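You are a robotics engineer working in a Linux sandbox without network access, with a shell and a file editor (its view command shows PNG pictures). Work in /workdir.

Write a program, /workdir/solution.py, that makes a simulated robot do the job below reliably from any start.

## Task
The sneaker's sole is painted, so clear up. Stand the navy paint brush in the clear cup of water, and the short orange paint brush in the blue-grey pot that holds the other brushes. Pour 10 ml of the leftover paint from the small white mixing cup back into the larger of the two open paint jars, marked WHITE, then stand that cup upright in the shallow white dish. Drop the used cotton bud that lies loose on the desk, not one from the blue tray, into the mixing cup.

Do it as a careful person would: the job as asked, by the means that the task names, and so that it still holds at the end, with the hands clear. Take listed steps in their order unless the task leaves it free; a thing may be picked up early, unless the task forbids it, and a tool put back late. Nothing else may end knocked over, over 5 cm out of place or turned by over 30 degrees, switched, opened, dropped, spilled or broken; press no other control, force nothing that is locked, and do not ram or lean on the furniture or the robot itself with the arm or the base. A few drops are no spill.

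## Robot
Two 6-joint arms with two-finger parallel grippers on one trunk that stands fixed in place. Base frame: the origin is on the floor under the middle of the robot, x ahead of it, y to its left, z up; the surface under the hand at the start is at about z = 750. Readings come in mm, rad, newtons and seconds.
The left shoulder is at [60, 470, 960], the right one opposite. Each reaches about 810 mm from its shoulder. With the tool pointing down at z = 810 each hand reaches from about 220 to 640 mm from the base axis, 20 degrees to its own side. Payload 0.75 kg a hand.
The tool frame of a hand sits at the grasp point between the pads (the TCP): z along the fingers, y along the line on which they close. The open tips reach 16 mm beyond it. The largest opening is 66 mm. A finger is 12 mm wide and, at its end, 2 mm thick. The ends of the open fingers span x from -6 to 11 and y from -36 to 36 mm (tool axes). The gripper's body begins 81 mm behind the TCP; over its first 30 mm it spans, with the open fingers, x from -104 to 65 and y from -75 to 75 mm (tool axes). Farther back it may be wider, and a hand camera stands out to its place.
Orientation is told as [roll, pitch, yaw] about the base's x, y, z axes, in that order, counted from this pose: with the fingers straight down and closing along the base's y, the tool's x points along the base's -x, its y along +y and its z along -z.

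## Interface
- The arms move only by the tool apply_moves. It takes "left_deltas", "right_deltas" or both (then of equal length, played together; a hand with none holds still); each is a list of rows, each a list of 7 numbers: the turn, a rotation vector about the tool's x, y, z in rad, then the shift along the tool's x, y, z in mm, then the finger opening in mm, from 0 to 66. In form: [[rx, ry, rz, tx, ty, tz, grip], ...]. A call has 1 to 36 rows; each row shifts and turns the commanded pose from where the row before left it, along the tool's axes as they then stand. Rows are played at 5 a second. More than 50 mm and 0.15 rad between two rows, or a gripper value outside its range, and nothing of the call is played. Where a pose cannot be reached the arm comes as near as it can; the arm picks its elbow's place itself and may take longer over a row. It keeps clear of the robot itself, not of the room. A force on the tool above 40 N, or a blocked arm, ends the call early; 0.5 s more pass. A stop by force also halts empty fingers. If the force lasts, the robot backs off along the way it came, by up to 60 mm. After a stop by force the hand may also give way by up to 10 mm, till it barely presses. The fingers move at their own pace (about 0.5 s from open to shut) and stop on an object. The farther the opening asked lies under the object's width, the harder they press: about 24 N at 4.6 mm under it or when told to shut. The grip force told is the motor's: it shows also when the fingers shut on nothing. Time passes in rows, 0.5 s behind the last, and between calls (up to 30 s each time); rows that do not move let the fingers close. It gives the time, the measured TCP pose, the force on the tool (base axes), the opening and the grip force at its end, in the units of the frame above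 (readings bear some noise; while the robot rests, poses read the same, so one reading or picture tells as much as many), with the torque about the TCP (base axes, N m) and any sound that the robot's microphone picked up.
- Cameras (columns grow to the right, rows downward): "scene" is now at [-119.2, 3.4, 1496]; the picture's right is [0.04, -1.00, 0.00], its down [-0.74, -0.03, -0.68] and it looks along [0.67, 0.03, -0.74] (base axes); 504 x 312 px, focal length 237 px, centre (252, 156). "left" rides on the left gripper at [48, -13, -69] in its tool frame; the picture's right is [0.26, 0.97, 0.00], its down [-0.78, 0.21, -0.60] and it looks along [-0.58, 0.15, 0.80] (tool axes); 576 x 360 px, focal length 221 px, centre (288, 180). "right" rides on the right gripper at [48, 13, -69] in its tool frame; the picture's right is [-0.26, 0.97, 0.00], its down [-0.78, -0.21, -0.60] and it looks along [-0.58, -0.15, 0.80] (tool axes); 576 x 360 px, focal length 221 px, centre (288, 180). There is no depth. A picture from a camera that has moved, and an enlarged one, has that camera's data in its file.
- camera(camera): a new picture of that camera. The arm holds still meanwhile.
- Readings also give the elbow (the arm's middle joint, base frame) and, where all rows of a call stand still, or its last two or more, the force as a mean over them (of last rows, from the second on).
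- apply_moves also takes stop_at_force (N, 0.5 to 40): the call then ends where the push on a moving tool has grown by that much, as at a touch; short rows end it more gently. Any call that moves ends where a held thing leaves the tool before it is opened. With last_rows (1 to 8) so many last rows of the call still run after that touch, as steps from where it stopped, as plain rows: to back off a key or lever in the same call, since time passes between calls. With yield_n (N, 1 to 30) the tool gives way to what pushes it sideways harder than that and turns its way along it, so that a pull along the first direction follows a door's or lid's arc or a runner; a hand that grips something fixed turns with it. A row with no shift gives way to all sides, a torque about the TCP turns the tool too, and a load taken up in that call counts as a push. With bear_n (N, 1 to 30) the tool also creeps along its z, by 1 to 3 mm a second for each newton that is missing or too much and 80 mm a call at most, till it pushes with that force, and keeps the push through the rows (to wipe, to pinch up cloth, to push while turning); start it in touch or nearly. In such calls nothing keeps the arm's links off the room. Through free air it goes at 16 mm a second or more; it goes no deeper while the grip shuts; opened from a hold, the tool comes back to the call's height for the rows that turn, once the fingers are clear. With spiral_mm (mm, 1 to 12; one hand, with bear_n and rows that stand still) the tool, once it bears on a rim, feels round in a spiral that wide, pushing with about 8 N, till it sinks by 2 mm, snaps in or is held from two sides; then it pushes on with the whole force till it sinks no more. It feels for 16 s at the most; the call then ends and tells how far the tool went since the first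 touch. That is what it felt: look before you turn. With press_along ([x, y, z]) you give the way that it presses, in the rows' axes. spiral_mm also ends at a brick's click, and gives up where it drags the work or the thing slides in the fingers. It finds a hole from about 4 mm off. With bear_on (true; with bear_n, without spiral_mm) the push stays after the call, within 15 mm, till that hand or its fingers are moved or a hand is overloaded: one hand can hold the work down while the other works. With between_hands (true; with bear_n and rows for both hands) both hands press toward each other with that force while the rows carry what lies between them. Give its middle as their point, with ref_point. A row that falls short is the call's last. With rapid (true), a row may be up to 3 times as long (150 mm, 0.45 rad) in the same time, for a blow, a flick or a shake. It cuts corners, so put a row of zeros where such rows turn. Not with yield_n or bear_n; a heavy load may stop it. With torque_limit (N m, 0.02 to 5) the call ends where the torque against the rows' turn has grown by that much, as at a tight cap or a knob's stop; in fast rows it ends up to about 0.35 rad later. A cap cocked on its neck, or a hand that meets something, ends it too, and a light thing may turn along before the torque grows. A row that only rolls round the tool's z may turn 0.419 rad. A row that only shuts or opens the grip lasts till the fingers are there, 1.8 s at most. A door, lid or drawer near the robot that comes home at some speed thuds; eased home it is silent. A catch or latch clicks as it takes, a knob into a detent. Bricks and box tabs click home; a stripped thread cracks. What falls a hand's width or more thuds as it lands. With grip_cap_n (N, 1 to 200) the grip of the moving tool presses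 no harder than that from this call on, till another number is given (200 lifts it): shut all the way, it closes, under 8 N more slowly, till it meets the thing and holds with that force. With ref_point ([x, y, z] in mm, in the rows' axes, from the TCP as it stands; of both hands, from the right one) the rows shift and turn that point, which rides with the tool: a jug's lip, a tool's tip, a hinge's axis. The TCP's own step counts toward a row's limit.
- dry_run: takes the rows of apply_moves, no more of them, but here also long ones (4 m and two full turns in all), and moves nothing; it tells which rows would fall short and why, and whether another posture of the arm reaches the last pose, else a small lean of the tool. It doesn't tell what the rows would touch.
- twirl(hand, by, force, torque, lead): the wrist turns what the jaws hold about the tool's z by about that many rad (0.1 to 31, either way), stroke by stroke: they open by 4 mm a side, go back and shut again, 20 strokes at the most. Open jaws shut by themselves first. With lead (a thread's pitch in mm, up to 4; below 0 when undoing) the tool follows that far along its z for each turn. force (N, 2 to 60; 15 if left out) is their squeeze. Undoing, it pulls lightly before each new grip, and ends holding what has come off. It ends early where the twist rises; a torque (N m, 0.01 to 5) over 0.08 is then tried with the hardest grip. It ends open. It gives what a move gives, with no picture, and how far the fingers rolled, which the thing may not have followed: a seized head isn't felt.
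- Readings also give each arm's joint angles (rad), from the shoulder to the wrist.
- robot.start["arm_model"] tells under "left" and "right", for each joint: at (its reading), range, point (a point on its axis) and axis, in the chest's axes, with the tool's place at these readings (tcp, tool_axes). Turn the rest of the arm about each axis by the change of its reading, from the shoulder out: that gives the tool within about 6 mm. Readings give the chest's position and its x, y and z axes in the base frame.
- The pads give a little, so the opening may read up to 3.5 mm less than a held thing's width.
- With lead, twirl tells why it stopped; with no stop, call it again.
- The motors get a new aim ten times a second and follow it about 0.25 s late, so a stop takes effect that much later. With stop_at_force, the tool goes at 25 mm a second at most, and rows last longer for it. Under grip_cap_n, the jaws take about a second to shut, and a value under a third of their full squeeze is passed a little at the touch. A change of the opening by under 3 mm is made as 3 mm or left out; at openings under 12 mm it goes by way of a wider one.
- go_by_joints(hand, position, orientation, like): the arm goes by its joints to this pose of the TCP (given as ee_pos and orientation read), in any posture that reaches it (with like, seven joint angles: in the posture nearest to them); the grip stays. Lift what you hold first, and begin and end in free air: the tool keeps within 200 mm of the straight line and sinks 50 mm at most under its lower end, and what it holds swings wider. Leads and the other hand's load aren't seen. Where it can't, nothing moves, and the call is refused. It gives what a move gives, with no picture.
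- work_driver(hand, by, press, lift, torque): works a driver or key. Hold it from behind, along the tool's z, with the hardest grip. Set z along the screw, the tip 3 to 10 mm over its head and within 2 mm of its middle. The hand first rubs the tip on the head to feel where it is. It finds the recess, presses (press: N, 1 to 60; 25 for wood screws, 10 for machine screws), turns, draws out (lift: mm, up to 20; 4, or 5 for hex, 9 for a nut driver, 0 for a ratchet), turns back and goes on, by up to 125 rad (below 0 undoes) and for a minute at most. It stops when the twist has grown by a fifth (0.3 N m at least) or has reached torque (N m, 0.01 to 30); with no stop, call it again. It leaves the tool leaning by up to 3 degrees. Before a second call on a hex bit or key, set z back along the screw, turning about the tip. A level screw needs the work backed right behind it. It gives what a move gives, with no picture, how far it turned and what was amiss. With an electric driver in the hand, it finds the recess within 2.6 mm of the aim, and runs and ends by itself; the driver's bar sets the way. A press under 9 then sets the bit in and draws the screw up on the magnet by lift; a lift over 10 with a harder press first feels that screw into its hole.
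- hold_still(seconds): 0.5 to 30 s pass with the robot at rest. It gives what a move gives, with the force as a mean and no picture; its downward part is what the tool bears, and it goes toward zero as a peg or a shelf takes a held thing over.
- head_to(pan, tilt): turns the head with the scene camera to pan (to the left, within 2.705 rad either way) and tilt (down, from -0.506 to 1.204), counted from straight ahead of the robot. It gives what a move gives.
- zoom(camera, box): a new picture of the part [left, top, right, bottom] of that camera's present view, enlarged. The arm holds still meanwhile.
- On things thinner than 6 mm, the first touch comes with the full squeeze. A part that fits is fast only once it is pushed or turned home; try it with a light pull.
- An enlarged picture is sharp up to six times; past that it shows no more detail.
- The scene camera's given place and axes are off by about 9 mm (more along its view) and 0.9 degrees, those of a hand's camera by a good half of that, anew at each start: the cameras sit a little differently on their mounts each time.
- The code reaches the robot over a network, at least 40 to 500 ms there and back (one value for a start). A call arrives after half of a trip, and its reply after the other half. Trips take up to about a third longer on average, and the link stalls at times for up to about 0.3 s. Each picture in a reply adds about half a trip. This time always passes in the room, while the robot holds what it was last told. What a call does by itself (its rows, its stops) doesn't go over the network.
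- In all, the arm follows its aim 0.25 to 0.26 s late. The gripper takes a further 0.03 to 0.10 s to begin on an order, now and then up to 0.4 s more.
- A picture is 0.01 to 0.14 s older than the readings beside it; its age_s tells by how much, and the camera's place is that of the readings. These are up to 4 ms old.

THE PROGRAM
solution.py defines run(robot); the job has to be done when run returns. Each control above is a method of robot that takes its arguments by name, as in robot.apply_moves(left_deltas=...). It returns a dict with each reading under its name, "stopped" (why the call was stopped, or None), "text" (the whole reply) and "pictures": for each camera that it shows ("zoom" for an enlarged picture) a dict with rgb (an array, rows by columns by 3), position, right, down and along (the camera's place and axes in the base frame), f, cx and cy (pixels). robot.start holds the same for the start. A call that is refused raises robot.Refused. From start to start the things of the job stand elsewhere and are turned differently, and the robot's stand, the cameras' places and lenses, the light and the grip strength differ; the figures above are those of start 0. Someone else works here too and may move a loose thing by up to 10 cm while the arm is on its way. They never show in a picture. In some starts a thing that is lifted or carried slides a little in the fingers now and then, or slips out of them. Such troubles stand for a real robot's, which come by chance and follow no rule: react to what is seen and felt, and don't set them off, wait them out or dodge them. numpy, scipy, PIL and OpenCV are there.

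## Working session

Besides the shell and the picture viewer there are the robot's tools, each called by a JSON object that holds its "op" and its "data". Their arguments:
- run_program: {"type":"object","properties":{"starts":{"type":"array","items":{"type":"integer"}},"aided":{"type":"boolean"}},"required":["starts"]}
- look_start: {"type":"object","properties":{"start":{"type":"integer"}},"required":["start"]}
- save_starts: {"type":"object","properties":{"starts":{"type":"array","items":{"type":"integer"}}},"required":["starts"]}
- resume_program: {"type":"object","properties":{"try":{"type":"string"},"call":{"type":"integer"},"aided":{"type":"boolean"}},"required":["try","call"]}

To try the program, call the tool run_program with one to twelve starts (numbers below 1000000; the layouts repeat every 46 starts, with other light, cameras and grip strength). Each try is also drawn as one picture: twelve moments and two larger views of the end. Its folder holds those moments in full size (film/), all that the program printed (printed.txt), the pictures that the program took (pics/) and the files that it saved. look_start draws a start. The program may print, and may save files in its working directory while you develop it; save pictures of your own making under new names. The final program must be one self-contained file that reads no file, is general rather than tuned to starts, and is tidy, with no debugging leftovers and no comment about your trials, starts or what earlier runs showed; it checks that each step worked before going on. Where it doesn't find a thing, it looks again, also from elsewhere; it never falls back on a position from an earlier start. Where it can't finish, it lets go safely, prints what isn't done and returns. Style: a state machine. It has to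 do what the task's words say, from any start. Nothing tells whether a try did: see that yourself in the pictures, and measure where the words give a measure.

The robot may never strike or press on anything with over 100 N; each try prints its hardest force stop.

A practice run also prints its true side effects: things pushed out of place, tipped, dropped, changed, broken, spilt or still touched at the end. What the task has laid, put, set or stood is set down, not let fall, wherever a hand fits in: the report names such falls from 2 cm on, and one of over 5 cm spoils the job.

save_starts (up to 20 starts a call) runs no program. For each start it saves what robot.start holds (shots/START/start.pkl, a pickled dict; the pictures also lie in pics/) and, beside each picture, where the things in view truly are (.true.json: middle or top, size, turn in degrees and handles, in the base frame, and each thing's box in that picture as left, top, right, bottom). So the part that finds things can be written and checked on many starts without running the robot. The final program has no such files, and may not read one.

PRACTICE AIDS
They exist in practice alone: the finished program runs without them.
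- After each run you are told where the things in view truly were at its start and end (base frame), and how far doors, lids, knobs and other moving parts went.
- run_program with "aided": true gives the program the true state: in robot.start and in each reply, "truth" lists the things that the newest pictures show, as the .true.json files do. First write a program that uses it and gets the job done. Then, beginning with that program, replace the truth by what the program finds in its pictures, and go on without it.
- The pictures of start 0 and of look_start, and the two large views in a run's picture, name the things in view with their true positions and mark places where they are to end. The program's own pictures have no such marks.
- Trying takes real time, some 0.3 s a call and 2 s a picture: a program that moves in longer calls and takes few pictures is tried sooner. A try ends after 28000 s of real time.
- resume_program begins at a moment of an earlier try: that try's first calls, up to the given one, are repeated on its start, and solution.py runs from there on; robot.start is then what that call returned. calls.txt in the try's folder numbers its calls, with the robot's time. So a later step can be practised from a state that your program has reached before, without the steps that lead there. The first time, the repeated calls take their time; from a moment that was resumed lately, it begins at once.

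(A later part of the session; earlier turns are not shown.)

```bash
cd /workdir; cat src/a_*.py src/b_*.py
```

```text
"""Clears up the painting desk: brushes away, 10 ml of paint back, cup into the dish, bud into the cup.

The arms' readings are some degrees off, so every picture also refines a model of the arms and
cameras (Survey), and every move is planned in that model.  Lengths are in mm, angles in rad.
"""
import copy
import itertools
from dataclasses import dataclass
from functools import partial

import cv2
import numpy as np
from scipy.ndimage import gaussian_filter1d, map_coordinates
from scipy.optimize import brentq, minimize
from scipy.spatial.transform import Rotation

DEG = np.pi / 180
DESK = 750.0
AHEAD, UP = np.array([1.0, 0.0, 0.0]), np.array([0.0, 0.0, 1.0])
COMPASS = np.arange(0, 360, 15) * DEG
SIDE = {"left": 1.0, "right": -1.0}


class Trouble(Exception):
    """A step did not work out."""


# ---------------------------------------------------------------------------- geometry

def unit(v):
    return v / np.linalg.norm(v, axis=-1, keepdims=True)


def heading(angle):
    """Level unit vector(s) at this angle from the base's x."""
    return np.stack([np.cos(angle), np.sin(angle), np.zeros_like(angle, float)], -1)


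def bearing(vector):
    return np.arctan2(vector[..., 1], vector[..., 0])


def rot(vector):
    return Rotation.from_rotvec(vector).as_matrix()


def rotvec(matrix):
    return Rotation.from_matrix(matrix).as_rotvec()


def rot_z(angle):
    axes = np.zeros(np.shape(angle) + (3, 3))
    axes[..., 0, 0] = axes[..., 1, 1] = np.cos(angle)
    axes[..., 1, 0], axes[..., 0, 1], axes[..., 2, 2] = np.sin(angle), -np.sin(angle), 1
    return axes


def rot_y(angle):
    axes = np.zeros(np.shape(angle) + (3, 3))
    axes[..., 0, 0] = axes[..., 2, 2] = np.cos(angle)
    axes[..., 0, 2], axes[..., 2, 0], axes[..., 1, 1] = np.sin(angle), -np.sin(angle), 1
    return axes


def frame(axes, origin, own=(0, 0, 0)):
    """The pose(s) with these axes whose point `own` lies at `origin`."""
    origin = origin - (axes @ np.asarray(own, float)[..., None])[..., 0]
    pose = np.zeros(origin.shape[:-1] + (4, 4))
    pose[..., :3, :3], pose[..., :3, 3], pose[..., 3, 3] = axes, origin, 1
    return pose


def place(pose, points):
    return np.asarray(points, float) @ pose[:3, :3].T + pose[:3, 3]


def shifted(pose, shift):
    return frame(pose[..., :3, :3], pose[..., :3, 3] + shift)


def combinations(*values):
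    """One flat array for each list of values, which together hold every combination."""
    return [column.ravel() for column in np.meshgrid(*values, indexing="ij")]


def turned(pose, turn, pivot):
    return frame(rot(turn), pivot, pivot) @ pose


def gap(a, b):
    """Distance and angle between two poses."""
    return np.linalg.norm(a[:3, 3] - b[:3, 3]), np.linalg.norm(rotvec(a[:3, :3].T @ b[:3, :3]))


def between(a, b, shares):
    turn = rotvec(b[:3, :3] @ a[:3, :3].T)
    return [frame(rot(s * turn) @ a[:3, :3], a[:3, 3] + s * (b[:3, 3] - a[:3, 3])) for s in shares]


def tool_axes(yaw, tilt=0.0):
    """Fingers down, the camera on the side opposite to `yaw`; `tilt` lowers the camera's side."""
    return rot_z(yaw) @ rot_y(np.pi - tilt)


# ---------------------------------------------------------------------------- kinematics

UPPER_ARM = np.array([59.6, 0.0, 300.0])
FOREARM, WRIST_TO_TCP = 300.0, 199.8
JOINT_LOW = np.array([-2.0, -1.6, 0.5, -2.0, 0.3, -2.85])
JOINT_HIGH = np.array([2.0, 1.1, 2.85, 2.0, 2.05, 2.85])


def shoulder(hand):
    return np.array([60.0, 470.0 * SIDE[hand], 960.0])


def chain(hand, q):
    """The tool's pose, each joint's axis and a point on that axis."""
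    sign = -SIDE[hand]
    base = rot_z(sign * q[0])
    upper = base @ rot_y(q[1])
    fore = upper @ rot_y(q[2])
    rolled = fore @ rot_z(sign * q[3])
    bent = rolled @ rot_y(q[4])
    elbow = shoulder(hand) + upper @ UPPER_ARM
    wrist = elbow + FOREARM * fore[:, 2]
    axes = np.array([sign * UP, base[:, 1], base[:, 1], sign * fore[:, 2], rolled[:, 1], sign * bent[:, 2]])
    points = np.array([shoulder(hand), shoulder(hand), elbow, wrist, wrist, wrist])
    return frame(bent @ rot_z(sign * q[5]), wrist + WRIST_TO_TCP * bent[:, 2]), axes, points


def forward(hand, q):
    return chain(hand, q)[0]


def inverse(hand, pose):
    """Joint angles for the pose(s), elbow up; for one that is too far, the arm stretched toward it."""
    sign = -SIDE[hand]
    wrist = pose[..., :3, 3] - WRIST_TO_TCP * pose[..., :3, 2] - shoulder(hand)
    span, upper = np.linalg.norm(wrist, axis=-1), np.linalg.norm(UPPER_ARM)
    swing = bearing(wrist)
    slope = np.arccos(wrist[..., 2] / span)
    at_shoulder = np.arccos(np.clip((upper ** 2 + span ** 2 - FOREARM ** 2) / (2 * upper * span), -1, 1))
    at_wrist = np.arccos(np.clip((FOREARM ** 2 + span ** 2 - upper ** 2) / (2 * FOREARM * span), -1, 1))
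    lift = slope - at_shoulder - np.arctan2(UPPER_ARM[0], UPPER_ARM[2])
    rest = rot_y(-slope - at_wrist) @ rot_z(-swing) @ pose[..., :3, :3]
    return np.stack([sign * swing, lift, slope + at_wrist - lift, sign * np.arctan2(rest[..., 1, 2], rest[..., 0, 2]),
                     np.arccos(np.clip(rest[..., 2, 2], -1, 1)), sign * np.arctan2(rest[..., 2, 1], -rest[..., 2, 0])], -1)


def joint_room(q):
    """How far the joints are from the ends of the range in use; below zero outside it."""
    return np.minimum(q - JOINT_LOW, JOINT_HIGH - q).min(-1)


# ---------------------------------------------------------------------------- motion

OPEN = 66.0
FRICTION_LAG = DEG * np.array([[-0.25, -0.65, -0.45, -0.2, -0.2, -0.2],   # reading minus command, rising
                               [0.25, 1.5, 0.5, 0.2, 0.2, 0.2]])          # the same, falling


class Arm:
    """Drives one arm to wanted joint readings, leading each joint by what its friction takes."""

    def __init__(self, robot, hand):
        self.robot, self.hand = robot, hand
        self.grip = OPEN
        self.lag = FRICTION_LAG.copy()
        self.falling = np.zeros(6, int)
        self.take(robot.start)
        self.aim = self.pose

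    def take(self, reply):
        hand = self.hand
        axes = Rotation.from_euler("xyz", reply[hand + "_orientation"]).as_matrix() @ rot_y(np.pi)
        self.pose = frame(axes, reply[hand + "_ee_pos"])
        self.q = inverse(hand, self.pose)
        self.force = np.array(reply[hand + "_contact_force"])
        self.width = reply[hand + "_grip_width"]
        self.clock = reply["clock"]

    def rest(self, seconds=0.5):
        self.take(self.robot.hold_still(seconds=seconds))

    def go_afresh(self, pose):
        """Goes to a pose that is given outright, after which the commanded pose is known exactly."""
        angles = Rotation.from_matrix(pose[:3, :3] @ rot_y(np.pi)).as_euler("xyz")
        self.take(self.robot.go_by_joints(hand=self.hand, position=pose[:3, 3].tolist(), orientation=angles.tolist(),
                                          like=np.insert(inverse(self.hand, pose), 2, 0).tolist()))
        self.aim = pose

    def play(self, aims, **options):
        """Sends the commanded poses as rows."""
        rows, before = [], self.aim
        for aim in aims:
            distance, angle = gap(before, aim)
            count = int(max(distance / 48, angle / 0.145)) + 1
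            for pose in between(before, aim, np.arange(1, count + 1) / count):
                step = np.linalg.inv(before) @ pose
                rows.append([*map(float, rotvec(step[:3, :3])), *map(float, step[:3, 3]), float(self.grip)])
                before = pose
        self.aim = before
        for first in range(0, len(rows), 36):
            reply = self.robot.apply_moves(**{self.hand + "_deltas": rows[first:first + 36]}, **options)
            self.take(reply)
            if reply["stopped"]:
                self.aim = self.pose
                raise Trouble(f"the {self.hand} arm was stopped: {reply['stopped']}")
            if "out of reach" in reply["text"]:
                self.aim = self.pose
                self.go_afresh(self.pose)
                raise Trouble(f"the {self.hand} arm fell short of a pose")

    def follow(self, path, learn=True):
        """Moves through the joint readings in `path`, a row for each."""
        command, expected = inverse(self.hand, self.aim), self.q.copy()
        driven, aims = np.zeros(6, bool), []
        for q in path:
            moves = np.abs(q - expected) > 0.1 * DEG
            self.falling[moves] = (q < expected)[moves]
            expected[moves] = q[moves]
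            command[moves] = (q - self.lag[self.falling, range(6)])[moves]
            driven |= moves
            aims.append(forward(self.hand, command))
        self.play(aims)
        if learn:
            usual = FRICTION_LAG[self.falling, range(6)]
            seen = np.clip(self.q - command, usual - 1.5 * DEG, usual + 1.5 * DEG)
            self.lag[self.falling[driven], np.flatnonzero(driven)] = seen[driven]

    def settle(self, q, within):
        for _ in range(4):
            distance, angle = gap(self.pose, forward(self.hand, q))
            if distance < within and angle < within * 0.4 * DEG:
                return
            self.follow([q])

    def set_grip(self, opening, **options):
        self.grip = opening
        self.play([self.aim] * 3, **options)


def paced(hand, path, step):
    """Resamples a joint path into rows of at most `step` mm that start and end gently."""
    path = np.array(path)
    poses = [forward(hand, q) for q in path]
    lengths = [max(d, 300 * a, 1e-6) for d, a in itertools.starmap(gap, itertools.pairwise(poses))]
    reach = np.r_[0, np.cumsum(lengths)]
    count = int(reach[-1] / step) + (3 if reach[-1] > step / 2 else 1)
    speed = np.minimum(1, np.minimum(np.arange(1, count + 1), np.arange(count, 0, -1)) / 2.5)
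    stops = np.cumsum(speed) / speed.sum() * reach[-1]
    return np.stack([np.interp(stops, reach, joint) for joint in path.T], 1)
```

```bash
cd /workdir; cat src/c_*.py
```

```text
# ---------------------------------------------------------------------------- the things

@dataclass(frozen=True)
class Round:
    """A thing that is known by a level circle: a bright rim `band` wide, or a dark disc if that is 0."""
    name: str
    radius: float
    level: float
    band: float
    colour: str
    girth: float
    height: float
    bore: tuple = ()   # heights and inner radii, from the floor to the rim

    def inner_radius(self, height):
        return np.interp(height, *zip(*self.bore))

    def outline(self):
        """Points on the circle, the direction across it and the width of the band there."""
        across = heading(np.arange(32) * np.pi / 16)
        return self.radius * across + self.level * UP, across, np.full(32, self.band)


@dataclass(frozen=True)
class Stick:
    """A long thing lying along its own x, known by its shaft from `tail` to `neck`."""
    name: str
    length: float
    tail: float
    neck: float
    thick: float
    colour: str

    def axis(self, along):
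        return np.multiply.outer(along, AHEAD) + UP * self.thick / 2

    def widths(self, along):
        if self.colour == "white":
            return np.where(np.abs(along) > 25, self.thick, 2.6)
        share = (along - self.tail) / (self.neck - self.tail)
        return np.interp(share, [0, 0.4, 0.75, 1], [3.6, 6.0, self.thick, 6.0])

    def outline(self):
        """Points along the shaft, and four at each end, where the band's width is 0."""
        along = np.linspace(self.tail + 5, self.neck - 5, 24)
        points = np.outer(np.r_[along, [self.tail] * 4, [self.neck] * 4], [1, 0, 0]) + UP * (self.thick / 2 - 0.5)
        across = np.array([[0.0, 1, 0]] * 24 + [[-1, 0, 0]] * 4 + [[1, 0, 0]] * 4)
        return points, across, np.r_[self.widths(along), np.zeros(8)]


CUP = Round("mixing cup", 26.3, 45.3, 1.4, "white", 27, 45.3, ((2, 19.6), (21.3, 21.7), (45.3, 25.7)))
JAR = Round("white paint jar", 18.75, 42.3, 1.8, "white", 21, 42.3, ((29, 19.9), (32.3, 18.3), (42.3, 18.1)))
DISH = Round("white dish", 34.8, 29, 2.2, "white", 36, 29, ((7.5, 20), (29, 33.7)))
CUP_IN_DISH = Round("cup in the dish", 26.3, 52.8, 1.4, "white", 27, 52.8, ((9.5, 19.6), (28.8, 21.7), (52.8, 25.7)))
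GLASS = Round("cup of water", 30.2, 59, 0, "water", 34, 85, ((5, 26), (85, 32.3)))
POT = Round("brush pot", 33.5, 100, 0, "slate", 38, 100, ((5, 31), (100, 33.5)))
CAPS = [Round(colour + " jar", 21.0, 44.2, 0, colour, 22, 45) for colour in ("yellow", "red", "green")]
NAVY = Stick("navy brush", 200, -100, 57.5, 7, "navy")
ORANGE = Stick("orange brush", 150, -75, 32.5, 7, "orange")
BUD = Stick("cotton bud", 72, -35.5, 35.5, 5, "white")

HAS_COLOUR = {  # tests on the logarithm of red, green and blue against the desk's
    "white": lambda r, g, b: g > -0.6 and abs(r - g) < 0.07 and abs(b - g) < 0.14,
    "water": lambda r, g, b: -1.0 < g < -0.15 and 0.04 < g - r < 0.4 and abs(b - g) < 0.12,
    "slate": lambda r, g, b: g < -0.9 and -0.1 < b - r < 0.7,
    "yellow": lambda r, g, b: g > -0.6 and g - b > 0.6,
    "red": lambda r, g, b: r - g > 0.6 and abs(g - b) < 0.4,
    "green": lambda r, g, b: g - r > 0.35 and g > b,
}
CHANNEL = {  # weights of those logarithms under which a shaft or rim stands out, or a disc is dark
    "white": (0.33, 0.34, 0.33), "water": (0.6, 0.4, 0), "slate": (0.2, 0.4, 0.4), "yellow": (0, 0, 1),
    "red": (0, 0.5, 0.5), "green": (1, 0, 0), "navy": (-0.5, -0.5, 0), "orange": (0.5, 0, -1),
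}
CONTRAST = {"white": 0.035, "water": 0.05}  # what counts as a clear edge; for the others 0.15


# ---------------------------------------------------------------------------- pictures

class View:
    """A picture with its camera's pose (right, down, along) and a mask of what is not hidden."""

    def __init__(self, picture):
        self.rgb = np.asarray(picture["rgb"])
        self.f, self.centre = picture["f"], np.array([picture["cx"], picture["cy"]], float)
        self.pose = frame(np.column_stack([picture[k] for k in ("right", "down", "along")]), picture["position"])
        self.log = np.log(self.rgb.astype(np.float32) + 10)
        self.clear = np.ones(self.rgb.shape[:2], np.uint8)

    def posed(self, pose):
        """The same picture with the camera's pose given in another frame."""
        other = copy.copy(self)
        other.pose = pose
        return other

    def project(self, points):
        """Pixel and depth of points in the base frame."""
        local = (np.asarray(points, float) - self.pose[:3, 3]) @ self.pose[:3, :3]
        depth = np.maximum(local[..., 2], 1.0)
        return self.centre + self.f * local[..., :2] / depth[..., None], depth

    def rays(self, pixels):
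        flat = (np.asarray(pixels, float) - self.centre) / self.f
        return np.concatenate([flat, np.ones_like(flat[..., :1])], -1) @ self.pose[:3, :3].T

    def hide(self, points, margin):
        """Masks the convex body with these corners."""
        pixels, depth = self.project(points)
        hull = cv2.convexHull(np.clip(pixels[depth > 1], -2e4, 2e4).astype(np.int32))
        if hull is not None:
            cv2.fillConvexPoly(self.clear, hull, 0)
            cv2.polylines(self.clear, [hull], True, 0, int(2 * margin * self.f / depth.max()) + 1)

    def sees(self, points):
        pixels, depth = self.project(points)
        return (sample(self.clear, pixels, order=0, mode="constant") > 0) & (depth > 1)

    def channel(self, colour):
        return self.log @ np.float32(CHANNEL[colour])

    def flatten(self, image, grid):
        """The picture as it lies on a grid's plane, and where it is known."""
        to_camera = np.linalg.inv(self.pose) @ grid.to_base
        lens = np.array([[self.f, 0, self.centre[0] - 0.5], [0, self.f, self.centre[1] - 0.5], [0, 0, 1]])
        warp, flags = lens @ to_camera[:3], cv2.INTER_LINEAR | cv2.WARP_INVERSE_MAP
        flat = cv2.warpPerspective(image, warp, grid.size, flags=flags, borderMode=cv2.BORDER_REPLICATE)
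        known = cv2.warpPerspective(self.clear, warp, grid.size, flags=cv2.WARP_INVERSE_MAP) > 0
        columns, rows = np.arange(grid.size[0]), np.arange(grid.size[1])[:, None]
        return flat, known & (warp[2, 0] * columns + warp[2, 1] * rows + warp[2, 2] > 1)

    def desk_colour(self, area):
        flat, known = self.flatten(self.log, Grid(area.middle, DESK, area.half, 4))
        colours = flat[known] if known.sum() > 20 else self.log.reshape(-1, 3)
        order = np.argsort(colours.min(1))
        return np.median(colours[order[len(order) // 2:len(order) * 5 // 6]], 0)


class Grid:
    """Pixels `step` mm apart on a level plane; the columns run along `yaw`."""

    def __init__(self, middle, z, half, step, yaw=0.0):
        self.size = tuple(2 * int(h / step) + 1 for h in half)
        axes = rot_z(yaw)[:, :2] * step
        corner = np.r_[middle[:2], z] - axes @ (np.array(self.size) // 2)
        self.to_base = np.vstack([np.column_stack([axes, corner]), [0, 0, 1]])

    def point(self, row, column):
        return (np.stack([column, row, np.ones_like(row)], -1) @ self.to_base.T)[..., :3]


@dataclass
class Area:
    middle: np.ndarray
    half: tuple

    def corners(self, height):
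        ways = np.column_stack(combinations((1, -1), (1, -1), (0, 1)))
        return np.r_[self.middle[:2], DESK] + ways * [*self.half, height]

    def holds(self, points):
        return (np.abs(points[..., :2] - self.middle[:2]) <= self.half).all(-1)


WORK_AREA = Area(np.array([430.0, -20.0]), (235, 540))


def sample(image, pixels, order=1, mode="nearest"):
    return map_coordinates(image, [pixels[..., 1] - 0.5, pixels[..., 0] - 0.5], order=order, mode=mode)


def edge_field(image, contrast):
    """Edges as complex numbers: twice the gradient's angle, and a length that levels off at 1."""
    smooth = cv2.GaussianBlur(image, (0, 0), 0.7)
    slope = (cv2.Sobel(smooth, cv2.CV_32F, 1, 0) + 1j * cv2.Sobel(smooth, cv2.CV_32F, 0, 1)) / 8
    return slope ** 2 / (np.abs(slope) ** 2 + (contrast / 2) ** 2)


def blurred(field, blur):
    return cv2.GaussianBlur(field.real, (0, 0), blur) + 1j * cv2.GaussianBlur(field.imag, (0, 0), blur)


def edge_votes(field, pixels, ahead):
    """How well the edges at these pixels run toward the pixels `ahead`, from -1 to 1."""
    way = (ahead - pixels) @ [1, 1j] + 1e-9
    return -(sample(field, pixels, mode="constant") * np.conj(way) / way).real


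CLIMB_STEPS = np.array([np.zeros(6)] + [sign * row for sign in (1, -1) for row in [
    *np.eye(6), *(np.eye(6)[i] + way * np.eye(6)[j] for i in range(3) for j in range(3, 6) for way in (1, -1))]])


def best_climb(score, trials, fields, strides, apart):
    """The best score and change (turn, shift) that is reached uphill from the best few trials, field by field."""
    scores = np.concatenate([score(part, fields[0]) for part in np.array_split(trials, len(trials) // 500 + 1)])
    starts, results = [], []
    for trial in trials[np.argsort(-scores)[:200]]:
        if len(starts) < 6 and all(np.abs(trial - other).max() > apart for other in starts):
            starts.append(trial)
    for change in starts:
        for field, stride in zip(fields, strides):
            for _ in range(15):
                values = score(change + stride * CLIMB_STEPS, field)
                change = change + stride * CLIMB_STEPS[values.argmax()]
                if values.argmax() == 0:
                    break
        results.append((values.max(), change))
    return max(results, key=lambda result: result[0])


def peaks(score, count, spacing):
    """Row and column of the best local maxima."""
    rows, columns = np.nonzero(score >= np.maximum(cv2.dilate(score, np.ones((spacing, spacing))), 1e-3))
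    best = np.argsort(-score[rows, columns])[:count]
    return list(zip(rows[best], columns[best]))


def lying_at(state):
    """The frame(s) of a thing that is at x, y and turned by yaw."""
    return frame(rot_z(state[..., 2]), state * [1, 1, 0] + DESK * UP)


@dataclass
class Trace:
    """Where a picture shows a thing's outline: for each point found, a line through the picture."""
    points: np.ndarray    # in the thing's own frame
    normals: np.ndarray   # across the outline in the picture
    offsets: np.ndarray   # of that line from the picture's centre, in focal lengths
    sigmas: np.ndarray
    shown: float          # share of the outline that is in view
    quality: float        # how clearly that share shows, 0 to 1
    shift: float          # mm between the outline and where it was expected

    @property
    def clear(self):
        return self.quality > 0.7 and self.shown > 0.35


def trace(view, thing, pose, reach):
    """Follows a thing's outline in the picture, up to `reach` mm from where `pose` puts it."""
    own, across, widths = thing.outline()
    shown = view.sees(place(pose, own))
    if isinstance(thing, Round) and thing in CAPS:   # only against the desk is a cap's edge clear
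        shown &= (across @ pose[:3, :3].T) @ unit(pose[:3, 3] + thing.level * UP - view.pose[:3, 3]) > -0.05
    if shown.sum() < 8:
        return Trace(own[:0], np.zeros((0, 2)), np.zeros(0), np.zeros(0), shown.mean(), 0.0, 0.0)
    own, across, widths = own[shown], across[shown], widths[shown]
    points = place(pose, own)
    pixels, depth = view.project(points)
    scale = view.f / depth
    tangents = unit(view.project(place(pose, own + 0.2 * np.cross(UP, across)))[0] - pixels)
    outward = view.project(place(pose, own + across))[0] - pixels
    normals = tangents[:, ::-1] * [1, -1]
    normals *= np.sign((normals * outward).sum(1))[:, None]
    is_stick = isinstance(thing, Stick)
    half = np.maximum(0.9, widths / 2 * (scale if is_stick else (normals * outward).sum(1)))
    pitch = max(0.5, np.median(scale) / 6)
    steps = np.arange(-int(reach * np.median(scale) / pitch) - 4, 1) * pitch
    steps = np.r_[steps, -steps[-2::-1]]
    spread = np.where(widths > 0, 1.0, 0.3 if is_stick else 1.0) * np.maximum(scale, 1)
    image = view.channel(thing.colour)

    def slopes(beside):
        spots = pixels[:, None] + (steps + beside[:, None])[..., None] * normals[:, None]
        profile = np.mean([sample(image, spots + (k * spread[:, None] * tangents)[:, None])
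                           for k in (-1.4, -0.7, 0, 0.7, 1.4)], 0)
        return 3 * gaussian_filter1d(profile, 1.5, order=1, mode="nearest")

    rising, falling = slopes(-half * (widths > 0)), -slopes(half * (widths > 0))
    response = np.where((widths > 0)[:, None], (rising + falling) / 2, falling if is_stick else rising)
    response /= CONTRAST.get(thing.colour, 0.15)
    clarity = np.tanh(cv2.dilate(response, np.ones((1, 3))).clip(0))
    shifts = np.stack(np.meshgrid(steps[4:-4], steps[4:-4]), -1).reshape(-1, 2)
    shifts = shifts[np.linalg.norm(shifts, axis=1) <= steps[-5] + 1e-6]
    bins = np.rint((shifts @ normals.T - steps[0]) / pitch).astype(int)
    rows = np.arange(len(own))
    fits = (clarity + 0.3 * np.tanh(response / 2))[rows, bins].mean(1) - 1e-3 * np.linalg.norm(shifts, axis=1)
    best = fits.argmax()
    window = bins[best][:, None] + np.arange(-3, 4)
    top = window[rows, response[rows[:, None], window].argmax(1)]
    before, peak, after = (response[rows, top + k] for k in (-1, 0, 1))
    good = (peak > 0.4) & (peak >= before) & (peak >= after)
    moved = steps[top] + pitch * (before - after) / np.minimum(2 * (before - 2 * peak + after), -1e-9)
    offsets = (((pixels - view.centre) * normals).sum(1) + moved) / view.f
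    sigmas = np.hypot(0.5 / view.f, 0.4 / depth) * np.where(is_stick & (widths == 0), 2.5, 1)
    return Trace(own[good], normals[good], offsets[good], sigmas[good], shown.mean(),
                 clarity[rows, bins[best]].mean(), np.linalg.norm(shifts[best]) / np.median(scale))


def find_round(view, thing, area):
    """Places in the area where the picture shows this round thing, as (score, state), best first."""
    grid = Grid(area.middle, DESK + thing.level, np.add(area.half, thing.radius), 1.0)
    flat, known = view.flatten(view.log, grid)
    field = edge_field(flat @ np.float32(CHANNEL[thing.colour]), CONTRAST.get(thing.colour, 0.15)) * known
    span = np.arange(-int(thing.radius) - 3, int(thing.radius) + 4)
    spots = span + 1j * span[:, None]
    ring = np.exp(-0.5 * (np.abs(spots) - thing.radius) ** 2)
    ring = ring / ring.sum() * np.exp(2j * np.angle(spots))
    score = sum(cv2.filter2D(np.float32(part(field)), -1, np.float32(part(ring)), borderType=cv2.BORDER_CONSTANT)
                for part in (np.real, np.imag))
    desk, inside = view.desk_colour(area), spots[np.abs(spots) < 0.8 * thing.radius]
    found = []
    for row, column in peaks(score, 25, 9):
        middle = grid.point(row, column)
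        if area.holds(middle):
            rows = np.clip(row + inside.imag.astype(int), 0, flat.shape[0] - 1)
            columns = np.clip(column + inside.real.astype(int), 0, flat.shape[1] - 1)
            disc = flat[rows, columns][known[rows, columns]]
            if len(disc) > len(inside) / 2 and HAS_COLOUR[thing.colour](*(np.median(disc, 0) - desk)):
                found.append((score[row, column], np.r_[middle[:2], 0.0]))
    return found


def find_stick(view, thing, area):
    """Places in the area where the picture shows this stick, as (score, state), best first."""
    white = thing.colour == "white"
    step = 1.0 if white else 1.5
    image = view.channel(thing.colour)
    if thing.colour == "navy":   # closes the gloss along the handle
        image = cv2.morphologyEx(image, cv2.MORPH_CLOSE, np.ones((3, 3)))
    tint = view.log - view.desk_colour(area)
    plain = np.float32((np.ptp(tint, axis=2) < 0.25) & (tint.min(2) > -0.65))
    if white:   # it lies on the bare desk
        view = view.posed(view.pose)
        view.clear = view.clear & (cv2.blur(plain, (9, 9)) > 0.85)
    shaft, side = int((thing.neck - thing.tail) / step), 3 if white else 4
    found = []
    for yaw in np.arange(0, 180, 3 if white else 2) * DEG:
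        half = np.abs(rot_z(yaw)[:2, :2]) @ area.half + thing.length / 2
        grid = Grid(area.middle, DESK + thing.thick / 2, half, step, yaw)
        flat, known = view.flatten(image, grid)
        flat = cv2.GaussianBlur(flat, (0, 0), 2.5, sigmaY=0.6)
        above, below = (flat - np.roll(flat, k, 0) for k in (side, -side))
        ridge = np.minimum((above + below) / 2, 3 * np.minimum(above, below) + 0.02 * white)
        ridge = np.clip(ridge / (0.07 if white else 0.5), -0.3, 1) * known
        beyond = cv2.dilate(cv2.blur(ridge, (17, 1)), np.ones((3, 1))).clip(0)
        score = cv2.blur(ridge, (shaft, 1)) - 0.3 * white * sum(np.roll(beyond, k * (shaft // 2 + 13), 1)
                                                                for k in (1, -1))
        for row, column in peaks(score, 4, 15):
            if area.holds(grid.point(row, column)):
                found.append((score[row, column], np.r_[grid.point(row, column)[:2], yaw]))
    found.sort(key=lambda candidate: -candidate[0])
    apart = []
    for score, state in found:
        if all(np.linalg.norm(state[:2] - other[:2]) > 30 for _, other in apart):
            apart.append((score, state))
    return apart[:5] if white else [(score, brush_state(view, image, thing, state)) for score, state in apart[:2]]


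def brush_state(view, image, thing, line):
    """Finds from its taper where along this line a brush's handle lies, and which way round."""
    flat, known = view.flatten(image, Grid(line, DESK + thing.thick / 2, (170, 8), 0.5, line[2]))
    ground = np.minimum(flat[0], flat[-1])
    depth = np.median((flat - ground).max(0)[260:420])
    widths = 0.5 * np.clip(2 * (flat - ground) / max(depth, 0.1) - 0.5, 0, 1).sum(0)
    usable = known.all(0) & (np.maximum(flat[0], flat[-1]) < np.median(ground) + depth / 2)
    along, best = np.linspace(-170, 170, len(widths)), (np.inf, 0, 0)
    for way, shift in itertools.product((1, -1), np.arange(-80.0, 81)):
        own = way * (along - shift)
        expected = np.where((own > thing.tail) & (own < thing.neck), thing.widths(own), 0)
        errors = np.abs(widths - expected)
        errors = np.where((own > thing.neck) & (own < thing.length / 2), np.abs(widths - 2) / 2, errors)
        best = min(best, (errors[usable].sum(), way, shift))
    _, way, shift = best
    return np.r_[line[:2] + shift * heading(line[2])[:2], line[2] + (way < 0) * np.pi]


def find(view, thing, area):
    return (find_round if isinstance(thing, Round) else find_stick)(view, thing, area)
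```

```bash
cd /workdir; cat src/d_*.py src/e_*.py
```

```text
# ---------------------------------------------------------------------------- self-calibration

def camera_mount(hand):
    """Where a hand's camera should sit in the tool frame."""
    side = SIDE[hand]
    right, along = unit(np.array([0.2563 * side, 0.9666, 0])), unit(np.array([-0.5769, 0.1529 * side, 0.8024]))
    return frame(np.column_stack([right, np.cross(along, right), along]), [47.8, -12.6 * side, -69.0])


def finger_corners(opening, side):
    """Corners of a convex body round the end of one finger, in the tool frame."""
    inner = opening / 2
    return np.array([[x * half, side * (inner + y * thick), z]
                     for z, half, thick in ((16, 7, 2), (-20, 18, 22), (-55, 24, 45)) for x in (-1, 1) for y in (0, 1)])


@dataclass
class Shot:
    """What the pictures from one posture of an arm, or from the head, showed."""
    hand: str
    told: np.ndarray     # the arm's joint readings, or the head camera's given pose
    slots: np.ndarray    # the unknowns that the camera's pose depends on
    traces: list         # of (slots of a thing's state, Trace)


class Survey:
    """Least-squares estimate of the joints' and cameras' errors and of where the things are."""

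    def __init__(self):
        self.x, self.guess, self.sigma = np.zeros(0), np.zeros(0), np.zeros(0)
        self.shots, self.marks, self.tips = [], {}, {}
        self.head = self.unknowns([0.6 * DEG] * 3 + [6, 6, 8])
        self.joints = {hand: self.unknowns([3 * DEG] * 6) for hand in SIDE}
        self.mounts = {hand: self.unknowns([0.35 * DEG] * 3 + [3.5] * 3) for hand in SIDE}
        self.latest = {hand: self.unknowns([1e-6] * 6) for hand in SIDE}

    def unknowns(self, sigmas, guess=0.0):
        values = guess + np.zeros(len(sigmas))
        self.x, self.guess, self.sigma = np.r_[self.x, values], np.r_[self.guess, values], np.r_[self.sigma, sigmas]
        return np.arange(len(self.x) - len(sigmas), len(self.x))

    def mark(self, thing, state):
        """Enters a thing at a new place; what was seen of it at its old place stays valid."""
        self.marks[thing] = self.unknowns([30, 30, 0.3 if isinstance(thing, Stick) else 1e-6], state)

    def state(self, thing):
        return self.x[self.marks[thing]]

    def spot(self, thing, height=0.0):
        return np.r_[self.state(thing)[:2], DESK + height]

    def offsets(self, hand):
        """True joint angles less their readings, as near the posture of the last picture."""
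        return self.x[self.joints[hand]] + self.x[self.latest[hand]]

    def mount(self, hand):
        error = self.x[self.mounts[hand]]
        return camera_mount(hand) @ frame(rot(error[:3]), error[3:])

    def new_shot(self, hand, told):
        if hand in SIDE:
            self.latest[hand] = self.unknowns(POSTURE_SIGMA)
            slots = np.r_[self.joints[hand], self.latest[hand], self.mounts[hand]]
        else:
            slots = self.head
        self.shots.append(Shot(hand, told, slots, []))
        return self.shots[-1]

    def camera(self, shot):
        """A shot's camera pose, and the twist (turn, shift) that each of its unknowns causes."""
        values = self.x[shot.slots]
        if shot.hand in SIDE:
            tool, axes, points = chain(shot.hand, shot.told + values[:6] + values[6:12])
            pose, twists = tool @ self.mount(shot.hand), [np.hstack([axes, np.cross(points, axes)])] * 2
        else:
            pose, twists = shot.told @ frame(rot(values[:3]), values[3:]), []
        return pose, np.vstack([*twists, own_twists(pose)])

    def equations(self):
        """Yields slots, Jacobian, residuals and their covariance for each observation."""
        for shot in self.shots:
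            pose, twists = self.camera(shot)
            for slots, seen in shot.traces:
                lying = lying_at(self.x[slots])
                points = place(lying, seen.points)
                errors, pull, depth = line_errors(pose, points, seen.normals, seen.offsets)
                jacobian = np.column_stack([-np.hstack([np.cross(points, pull), pull]) @ twists.T, pull[:, :2],
                                            np.cross(points - lying[:3, 3], pull)[:, 2]])
                shared = np.column_stack([np.ones(len(errors)), seen.normals]) * np.hypot(0.25 / depth, 0.5e-3)[:, None]
                yield (np.r_[shot.slots, slots], jacobian, errors,
                       np.diag(seen.sigmas ** 2 + errors ** 2 / 4) + shared @ shared.T)
        for hand, seen in self.tips.items():
            pose = self.mount(hand)
            errors, pull, _ = line_errors(pose, seen.points, seen.normals, seen.offsets)
            jacobian = -np.hstack([np.cross(seen.points, pull), pull]) @ own_twists(pose).T
            yield self.mounts[hand], jacobian, errors, np.diag(seen.sigmas ** 2)

    def solve(self, rounds=3):
        for _ in range(rounds):
            matrix, slope = np.diag(self.sigma ** -2), (self.x - self.guess) / self.sigma ** 2
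            for slots, jacobian, errors, covariance in self.equations():
                weighted = np.linalg.solve(covariance, jacobian).T
                matrix[np.ix_(slots, slots)] += weighted @ jacobian
                slope[slots] += weighted @ errors
            scale = self.sigma
            self.x = self.x - scale * np.linalg.solve(matrix * np.outer(scale, scale), slope * scale)

    def take_tips(self, hand, views):
        """Measures the open fingertips, the only part that stays dark in all of these pictures."""
        brightest = np.max([view.rgb.mean(2) for view in views], 0).astype(np.float32)
        view = views[0].posed(camera_mount(hand))
        corners, offsets = np.array([[TIP[0], -TIP[1], TIP[2]], TIP]), []
        for corner in corners:
            expected, ahead = view.project([corner, corner + UP])[0]
            pixels = expected + np.stack(np.meshgrid(*[np.arange(-36, 36, 0.25)] * 2), -1).reshape(-1, 2)
            values = sample(brightest, pixels)
            dark, bright = np.percentile(values, [3, 70])
            inside = pixels[values < 0.55 * dark + 0.45 * bright]
            offsets.extend((inside[np.argmax(inside @ (ahead - expected))] - view.centre) / view.f)
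        self.tips[hand] = Trace(np.repeat(corners, 2, 0), np.tile(np.eye(2), (2, 1)), np.array(offsets),
                                np.full(4, 1.0 / view.f), 1.0, 1.0, 0.0)

    def align(self, shot, view, span):
        """Turns the posture of a shot about the TCP, by up to `span`, till the things' edges fit."""
        outlines = [(lying_at(self.state(thing)), *thing.outline()[:2]) for thing in self.marks if thing is not BUD]
        points = np.vstack([place(pose, own) for pose, own, _ in outlines])
        ahead = np.vstack([place(pose, own + 0.2 * np.cross(UP, across)) for pose, own, across in outlines])
        pixels, depth = view.project(points)
        near = (np.abs(pixels - view.centre) < view.centre + span * view.f * 2).all(1) & (depth > 30) & (depth < 650)
        if near.sum() < 20:
            return
        points, tangents = points[near], (view.project(ahead[near])[0] - pixels[near]) @ [1, 1j]
        wanted = -np.conj(tangents / np.abs(tangents)) ** 2
        field = edge_field(view.log.min(2), 0.06) * view.clear
        tool = view.pose @ np.linalg.inv(self.mount(shot.hand))

        def fit(changes, image):
            """Scores rows of turn and shift, both scaled to about a pixel."""
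            axes = rot(changes[:, :3] / 300 @ tool[:3, :3].T)
            moved = (points - tool[:3, 3] - changes[:, None, 3:]) @ axes + tool[:3, 3]
            votes = sample(image, view.project(moved)[0], mode="constant") * wanted
            return votes.real.sum(1) - 3 * (changes[:, :3] ** 2).sum(1) / (300 * span) ** 2 \
                - (changes[:, 3:] ** 2).sum(1) * (0.5 / (100 * span)) ** 2

        reach = np.arange(-int(300 * span / 4), int(300 * span / 4) + 1) * 4.0
        trials = np.column_stack(combinations(reach, reach, reach[len(reach) // 2 % 2::2], 0, 0, 0))
        change = best_climb(fit, trials, [blurred(field, blur) for blur in (2, 2, 1)], (3, 1.5, 0.7), 9)[1]
        better = shifted(turned(tool, tool[:3, :3] @ change[:3] / 300, tool[:3, 3]), change[3:])
        self.x[shot.slots[6:12]] = inverse(shot.hand, better) - shot.told - self.x[shot.slots[:6]]

    def absorb(self, shot, views, reach=4.0, things=None):
        """Traces these things, or all known ones, in a shot's pictures and refits; tells how well each showed."""
        for reach in (reach, 2.5):
            pose, best = self.camera(shot)[0], {}
            shot.traces = []
            for view in views:
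                view.pose = pose
                for thing, slots in self.marks.items():
                    if (things is None or thing in things) and view.project(self.spot(thing))[1] < 3.0 * view.f:
                        seen = trace(view, thing, lying_at(self.x[slots]), reach)
                        if thing not in best or seen.quality * seen.shown > best[thing].quality * best[thing].shown:
                            best[thing] = seen
            shot.traces = [(self.marks[thing], seen) for thing, seen in best.items() if seen.clear]
            self.solve()
        for view in views:
            view.pose = self.camera(shot)[0]
        return best


POSTURE_SIGMA = DEG * np.array([0.2, 0.3, 0.3, 0.3, 0.3, 0.3])
TIP = np.array([8.3, 33.3, 16.0])


def own_twists(pose):
    """Twists of turns about, then shifts along, a pose's own axes."""
    axes = pose[:3, :3].T
    return np.block([[axes, np.cross(pose[:3, 3], axes)], [np.zeros((3, 3)), axes]])


def line_errors(camera, points, normals, offsets):
    """How far points project from their lines in the picture, the gradient of that, and their depth."""
    local = (points - camera[:3, 3]) @ camera[:3, :3]
    across = (normals * local[:, :2]).sum(1) / local[:, 2]
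    pull = np.column_stack([normals, -across]) / local[:, 2:]
    return across - offsets, pull @ camera[:3, :3].T, local[:, 2]


# ---------------------------------------------------------------------------- seeing and moving among the things

PARKED = {hand: frame(tool_axes(0), [300, 470 * side, 1050]) for hand, side in SIDE.items()}
NO_LOAD = np.zeros((0, 4))
PLATFORM = np.array([[182 - 1e5, 0, 1e5, 0, 832]])   # the slab that the arms stand on, as a huge cylinder


def hand_balls(hand, opening):
    """Balls (x, y, z, radius) that cover a gripper in its tool frame; the first four are the fingers' ends."""
    half, side = opening / 2, SIDE[hand]
    fingers = [(2, way * (half + y), z, r) for y, z, r in ((1, 11, 6), (3, 0, 8), (7, -17, 13), (12, -40, 19),
                                                           (14, -65, 22)) for way in (1, -1)]
    body = [(0, 55, -95, 25), (0, -55, -95, 25), (0, 20, -103, 32), (0, -20, -103, 32), (50, -13 * side, -78, 19),
            (38, -13 * side, -102, 22), (-89, 0, -110, 28), (-52, 0, -110, 25), (0, 0, -135, 42), (0, 0, -170, 38)]
    return np.array(fingers + body, float)


def rod(start, end, radius):
    """A row of balls."""
    points = np.linspace(start, end, int(np.linalg.norm(np.subtract(end, start)) / 14) + 2)
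    return np.column_stack([points, np.full(len(points), radius)])


def body(thing, pose):
    """Balls that cover a stick or the mixing cup."""
    if isinstance(thing, Stick):
        return rod(*place(pose, thing.axis([-thing.length / 2, thing.length / 2])), 4)
    return rod(*place(pose, [22 * UP, 30 * UP]), thing.girth)


def hull(thing):
    """Corners of a convex body round a thing, in its own frame."""
    if isinstance(thing, Stick):
        return thing.axis([-thing.length / 2, thing.length / 2]).repeat(2, 0) + np.outer([1, -1, 1, -1], [0, thing.thick / 2, 0])
    return np.vstack([thing.girth * heading(COMPASS) + thing.height * UP, 0.8 * thing.girth * heading(COMPASS)])


def clutter_columns(view):
    """Upright cylinders (x, y, radius, foot, top) wherever the picture allows for something that stands."""
    tint = cv2.GaussianBlur(view.log, (0, 0), 1.5) - view.desk_colour(WORK_AREA)
    cloth = tint[..., 2] - tint[..., 1] > 0.35
    solid = ((np.ptp(tint, axis=2) > 0.3) | (tint.max(2) < -0.85)) & ~cloth
    solid = cv2.morphologyEx(solid.astype(np.uint8), cv2.MORPH_CLOSE, np.ones((3, 3)))
    solid = cv2.morphologyEx(solid, cv2.MORPH_OPEN, cv2.getStructuringElement(cv2.MORPH_ELLIPSE, (15, 15)))
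    heights = np.arange(8, 110, 10)
    grids = [Grid([492, 0], DESK + height, (253, 640), 12) for height in heights]
    filled = np.array([view.flatten(solid, grid)[0] > 0 for grid in grids])
    counts = np.maximum(np.cumprod(filled, 0).sum(0), (np.cumprod(filled[2:], 0).sum(0) + 2) * filled[2] * filled[3])
    rows, columns = np.nonzero(counts)
    return np.column_stack([grids[0].point(rows, columns)[:, :2], np.full((len(rows), 2), [8, DESK]),
                            DESK + heights[counts[rows, columns] - 1] + 2])


class Rig:
    """The robot, with what it knows of its own errors and of the desk."""

    def __init__(self, robot):
        self.robot = robot
        self.arms = {hand: Arm(robot, hand) for hand in SIDE}
        self.survey = Survey()
        self.clutter = np.zeros((0, 5))
        self.standing = {}                              # vessel: balls round what stands in it, from its foot
        self.held = {}                                  # hand: a thing and its pose in the tool frame
        self.wide = None

    # -------- where things are

    def tool(self, hand):
        return forward(hand, self.arms[hand].q + self.survey.offsets(hand))

    def joints(self, hand, pose):
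        """The readings at which the tool truly has this pose."""
        return inverse(hand, pose) - self.survey.offsets(hand)

    def load(self, hand):
        return body(*self.held[hand]) if hand in self.held else NO_LOAD

    def obstacles(self, ignore=()):
        """Upright cylinders round everything on the desk."""
        parts = [PLATFORM, self.clutter]
        for thing in self.survey.marks:
            if thing in ignore:
                continue
            spot = self.survey.spot(thing)
            if isinstance(thing, Round):
                parts.append([[*spot[:2], thing.girth, DESK, DESK + thing.height]])
                balls = self.standing.get(thing, NO_LOAD) + np.r_[spot, 0]
            else:
                balls = body(thing, lying_at(self.survey.state(thing)))
            parts.append(np.column_stack([balls[:, [0, 1, 3]], balls[:, 2] - balls[:, 3], balls[:, 2] + balls[:, 3]]))
        return np.vstack(parts)

    def balls(self, hand, q, opening):
        """Balls round the hand and the forearm at these readings."""
        tool, _, points = chain(hand, q + self.survey.offsets(hand))
        own = hand_balls(hand, opening)
        forearm = np.column_stack([np.linspace(points[3], points[2], 5), np.full(5, 42)])
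        return tool, np.vstack([np.column_stack([place(tool, own[:, :3]), own[:, 3]]), forearm])

    def clearance(self, hand, q, obstacles, opening=None, load=NO_LOAD):
        """Least distance of the arm and its load from the obstacles and, but for the fingers, from the desk."""
        tool, balls = self.balls(hand, q, self.arms[hand].grip if opening is None else opening)
        above_desk = (balls[10:, 2] - balls[10:, 3]).min() - DESK
        balls = np.vstack([balls, np.column_stack([place(tool, load[:, :3]), load[:, 3]])])
        return min(above_desk, distance_to(balls, obstacles))

    def crowding(self, hand, path, obstacles, opening, load=NO_LOAD):
        """A cost for how near the arm comes to the obstacles; infinite if too near."""
        least = np.inf
        for q in path:
            least = min(least, self.clearance(hand, q, obstacles, opening, load))
            if least < 3:
                return np.inf
        return 5 * max(0, 1 - least / 28) ** 2

    def easiest(self, hand, costs, poses, surcharge):
        """Cost and index of the best of some options, each a row of tool poses; (inf, None) if none will do.

        To an option's own cost come one for nearing the joints' ends and `surcharge(index, joints)`.
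        """
        paths = self.joints(hand, poses)
        room = joint_room(paths).min(1)
        costs = costs + 2 * np.clip(1 - room / 0.35, 0, 1) ** 2
        costs[(room < 0.02) | (np.abs(np.diff(paths, axis=1)).max((1, 2), initial=0) > 1.5)] = np.inf
        best, patience = (np.inf, None), 200
        for index in np.argsort(costs):
            if costs[index] >= best[0] or patience == 0:
                break
            total = costs[index] + surcharge(index, paths[index])
            patience -= best[1] is not None
            if total < best[0]:
                best = (total, index)
        return best

    # -------- moving

    def straight(self, hand, start, end):
        distance, angle = gap(start, end)
        shares = np.linspace(0, 1, int(max(distance / 15, angle / 0.08)) + 2)
        return [self.joints(hand, pose) for pose in between(start, end, shares)]

    def swing(self, hand, start, end, level):
        """Joint paths between two poses; a `level` one only turns the tool about the vertical."""
        first, last = self.joints(hand, start), self.joints(hand, end)
        shares = np.linspace(0, 1, int(np.abs(last - first).max() / 0.07) + 2)
        if not level:
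            return [[first + share * (last - first) for share in shares]]
        turn = rotvec(end[:3, :3] @ start[:3, :3].T)[2]
        paths = []
        for yaw in (turn, turn - 2 * np.pi * np.sign(turn)):
            shares = np.linspace(0, 1, int(max(abs(yaw) / 0.08, gap(start, end)[0] / 15)) + 2)
            unturned = between(start, frame(rot_z(-yaw) @ end[:3, :3], end[:3, 3]), shares)
            paths.append([self.joints(hand, frame(rot_z(share * yaw) @ pose[:3, :3], pose[:3, 3]))
                          for share, pose in zip(shares, unturned)])
        return paths

    def raised(self, hand, pose, height):
        """The pose lifted to that height, and drawn toward the shoulder as far as the reach demands."""
        inward = unit((shoulder(hand) - pose[:3, 3]) * [1, 1, 0])
        for back in range(0, 240, 15):
            lifted = shifted(pose, UP * max(height - pose[2, 3], 0) + inward * back)
            if self.joints(hand, lifted)[2] > JOINT_LOW[2]:
                return lifted
        return pose

    def route(self, hand, goal, level=False):
        """The lowest joint path to the goal that keeps well clear of everything."""
        start, obstacles, load = self.tool(hand), self.obstacles(), self.load(hand)

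        def room(q):
            tool = forward(hand, q + self.survey.offsets(hand))
            lowest = min([place(tool, TIP * [0, 0, 1])[2], *(place(tool, load[:, :3])[:, 2] - load[:, 3])])
            return min(self.clearance(hand, q, obstacles, load=load), lowest - DESK)

        ends = [(pose, room(self.joints(hand, pose))) for pose in (start, goal)]
        least = min(0.0, *(joint_room(self.joints(hand, pose)) for pose, _ in ends)) - 0.05
        best = (-np.inf, None)
        for height in (0, 850, 890, 930, 970, 1010, 1060, 1120):
            up, over = (self.raised(hand, pose, height) if height else pose for pose in (start, goal))
            for middle in self.swing(hand, up, over, level):
                path = self.straight(hand, start, up)[:-1] + middle + self.straight(hand, over, goal)[1:]
                if joint_room(np.array(path)).min() < least or np.abs(np.diff(path, axis=0)).max() > 0.45:
                    continue
                spare = np.inf
                for q in path:   # near a tight end the path may be as tight as that end
                    spot = forward(hand, q + self.survey.offsets(hand))[:3, 3]
                    wanted = min(30, *(there - 3 + 0.15 * np.linalg.norm(spot - pose[:3, 3]) for pose, there in ends))
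                    spare = min(spare, room(q) - wanted)
                if spare >= 0:
                    return path
                best = max(best, (spare, path), key=lambda option: option[0])
        if best[0] < -12:
            raise Trouble(f"no clear way for the {hand} arm")
        return best[1]

    def travel(self, hand, goal, level=False, within=None):
        arm = self.arms[hand]
        path = self.route(hand, goal, level)
        arm.follow(paced(hand, path, 16 if level else 32))
        if within:
            arm.settle(path[-1], within)

    def slide(self, hand, goal, step=12, within=None, learn=True):
        """Moves in a straight line."""
        arm, path = self.arms[hand], self.straight(hand, self.tool(hand), goal)
        arm.follow(paced(hand, path, step), learn)
        if within:
            arm.settle(path[-1], within)

    def park(self, hand):
        if gap(self.arms[hand].pose, PARKED[hand])[0] > 30:
            self.travel(hand, forward(hand, inverse(hand, PARKED[hand]) + self.survey.offsets(hand)))
            self.arms[hand].go_afresh(PARKED[hand])

    # -------- looking

    def enlarged(self, camera, view, points, most=6.0):
        """A new picture of the part of `view` that holds these points."""
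        pixels, size = view.project(points)[0], np.array(view.rgb.shape[1::-1], float)
        half = size / 2 * np.clip((np.ptp(pixels, axis=0) / size).max(), 1 / most, 1)
        middle = np.clip((pixels.min(0) + pixels.max(0)) / 2, half, size - half)
        box = np.round(np.r_[middle - half, middle + half], 1).tolist()
        return View(self.robot.zoom(camera=camera, box=box)["pictures"]["zoom"])

    def head_view(self, area, height=60):
        """The head's picture of an area up to that height, pieced together from enlarged ones."""
        wide = self.wide
        pixels, size = wide.project(area.corners(height))[0], np.array(wide.rgb.shape[1::-1])
        low, high = np.maximum(pixels.min(0), 0), np.minimum(pixels.max(0), size)
        tile = size / np.clip(round(900 / wide.f), 3, 5)
        counts = np.ceil((high - low) / tile - 0.1).clip(1).astype(int)
        origin = np.clip((low + high - counts * tile) / 2, 0, np.maximum(size - counts * tile, 0)).round()
        tiles = [[self.robot.zoom(camera="scene", box=np.r_[origin + tile * [i, j], origin + tile * [i + 1, j + 1]]
                                  .round(1).tolist())["pictures"]["zoom"] for i in range(counts[0])]
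                 for j in range(counts[1])]
        view = View({**tiles[0][0], "rgb": np.vstack([np.hstack([tile["rgb"] for tile in row]) for row in tiles])})
        shot = self.survey.new_shot("head", view.pose)
        view.pose = self.survey.camera(shot)[0]
        for hand, arm in self.arms.items():
            for *middle, radius in self.balls(hand, arm.q, arm.grip)[1]:
                pixel, depth = view.project(middle)
                cv2.circle(view.clear, pixel.clip(-2e4, 2e4).astype(int).tolist(), int(view.f * radius / depth), 0, -1)
        return shot, view

    def hiding(self, hand, q, points):
        """The share of these points that the arm hides from the head."""
        balls, eye = self.balls(hand, q, 0)[1], self.wide.pose[:3, 3]
        return (np.linalg.norm(np.cross(unit(points - eye)[:, None], balls[:, :3] - eye), axis=2) < balls[:, 3]).any(1).mean()

    def picture(self, hand):
        """The arm's readings at rest and the picture of its camera."""
        self.arms[hand].rest()
        return self.arms[hand].q, View(self.robot.camera(camera=hand)["pictures"][hand])

    def mask_fingers(self, hand, view, opening):
        own = view.posed(self.survey.mount(hand))
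        for side in (1, -1):
            own.hide(finger_corners(opening, side), 1.5)

    def look(self, hand, detail=None, most=3.0):
        """Looks with a hand's camera, closer at the points `detail`; gives the views and each thing's trace."""
        q, view = self.picture(hand)
        shot = self.survey.new_shot(hand, q)
        view.pose = self.survey.camera(shot)[0]
        views = [view] if detail is None else [view, self.enlarged(hand, view, detail, most)]
        for view in views:
            self.mask_fingers(hand, view, self.arms[hand].width)
            if hand in self.held:
                thing, hold = self.held[hand]
                view.posed(self.survey.mount(hand)).hide(place(hold, hull(thing)), 2)
        return views, self.survey.absorb(shot, views, 7.0)

    def viewpoint(self, hand, spot, turn, tilt, distance):
        """A free pose from which the camera has this spot just above the fingertips, as near as can be
        to the one asked for; `turn` counts from the arm's own direction."""
        turns, tilts, extras = combinations(np.arange(-120, 121, 15) * DEG, np.arange(-30, 46, 5) * DEG, range(0, 200, 15))
        sight = unit(np.array([-0.28, 0.075 * SIDE[hand], 1.0]))
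        poses = frame(tool_axes(bearing(spot - shoulder(hand)) + turns, tilts), spot,
                      camera_mount(hand)[:3, 3] + np.outer(distance + extras, sight))
        obstacles, load = self.obstacles(), self.load(hand)
        costs = np.abs(turns - turn) + 2 * np.abs(tilts - tilt) + extras / 60
        index = self.easiest(hand, costs, poses[:, None],
                             lambda _, path: 4 * self.crowding(hand, path, obstacles, OPEN, load))[1]
        if index is None:
            raise Trouble(f"the {hand} arm has no view of {spot.round()}")
        return poses[index]

    def calibrate(self, hand, spot):
        """Finds an arm's errors from pictures of the things round this spot."""
        pictures = []
        for views in (((0, 0, 300), (70, -15, 290), (0, -30, 280), (-70, -10, 290)), ((35, 10, 360), (-35, -20, 360))):
            for turn, tilt, distance in views:
                self.travel(hand, self.viewpoint(hand, spot, turn * DEG, tilt * DEG, distance))
                pictures.append(self.picture(hand))
            self.survey.take_tips(hand, [view for _, view in pictures])
            self.survey.solve()
            for _, view in pictures:
                self.mask_fingers(hand, view, OPEN)
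            for first in range(len(pictures)):
                trial, matches = copy.deepcopy(self.survey), []
                for count, (q, view) in enumerate(pictures[first:] + pictures[:first]):
                    shot = trial.new_shot(hand, q)
                    view.pose = trial.camera(shot)[0]
                    trial.align(shot, view, (9, 4, 2.5)[min(count, 2)] * DEG)
                    matches += [seen.clear for thing, seen in trial.absorb(shot, [view]).items()
                                if seen.shown > 0.5 and thing is not BUD]
                if sum(matches) >= max(9, 0.7 * len(matches)):
                    self.survey = trial
                    return
        raise Trouble(f"the {hand} camera's pictures do not fit the head's")


def distance_to(balls, cylinders):
    low, high = (balls[:, :2] - balls[:, 3:]).min(0) - 50, (balls[:, :2] + balls[:, 3:]).max(0) + 50
    near = cylinders[((cylinders[:, :2] + cylinders[:, 2:3] > low) & (cylinders[:, :2] - cylinders[:, 2:3] < high)).all(1)]
    if not len(near):
        return 50.0
    x, y, z, radius = balls.T[:, :, None]
    beside = np.hypot(x - near[:, 0], y - near[:, 1]) - near[:, 2]
    above = np.maximum(z - near[:, 4], near[:, 3] - z)
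    outside = np.hypot(np.maximum(beside, 0), np.maximum(above, 0)) + np.minimum(np.maximum(beside, above), 0)
    return min(50.0, (outside - radius).min())
```

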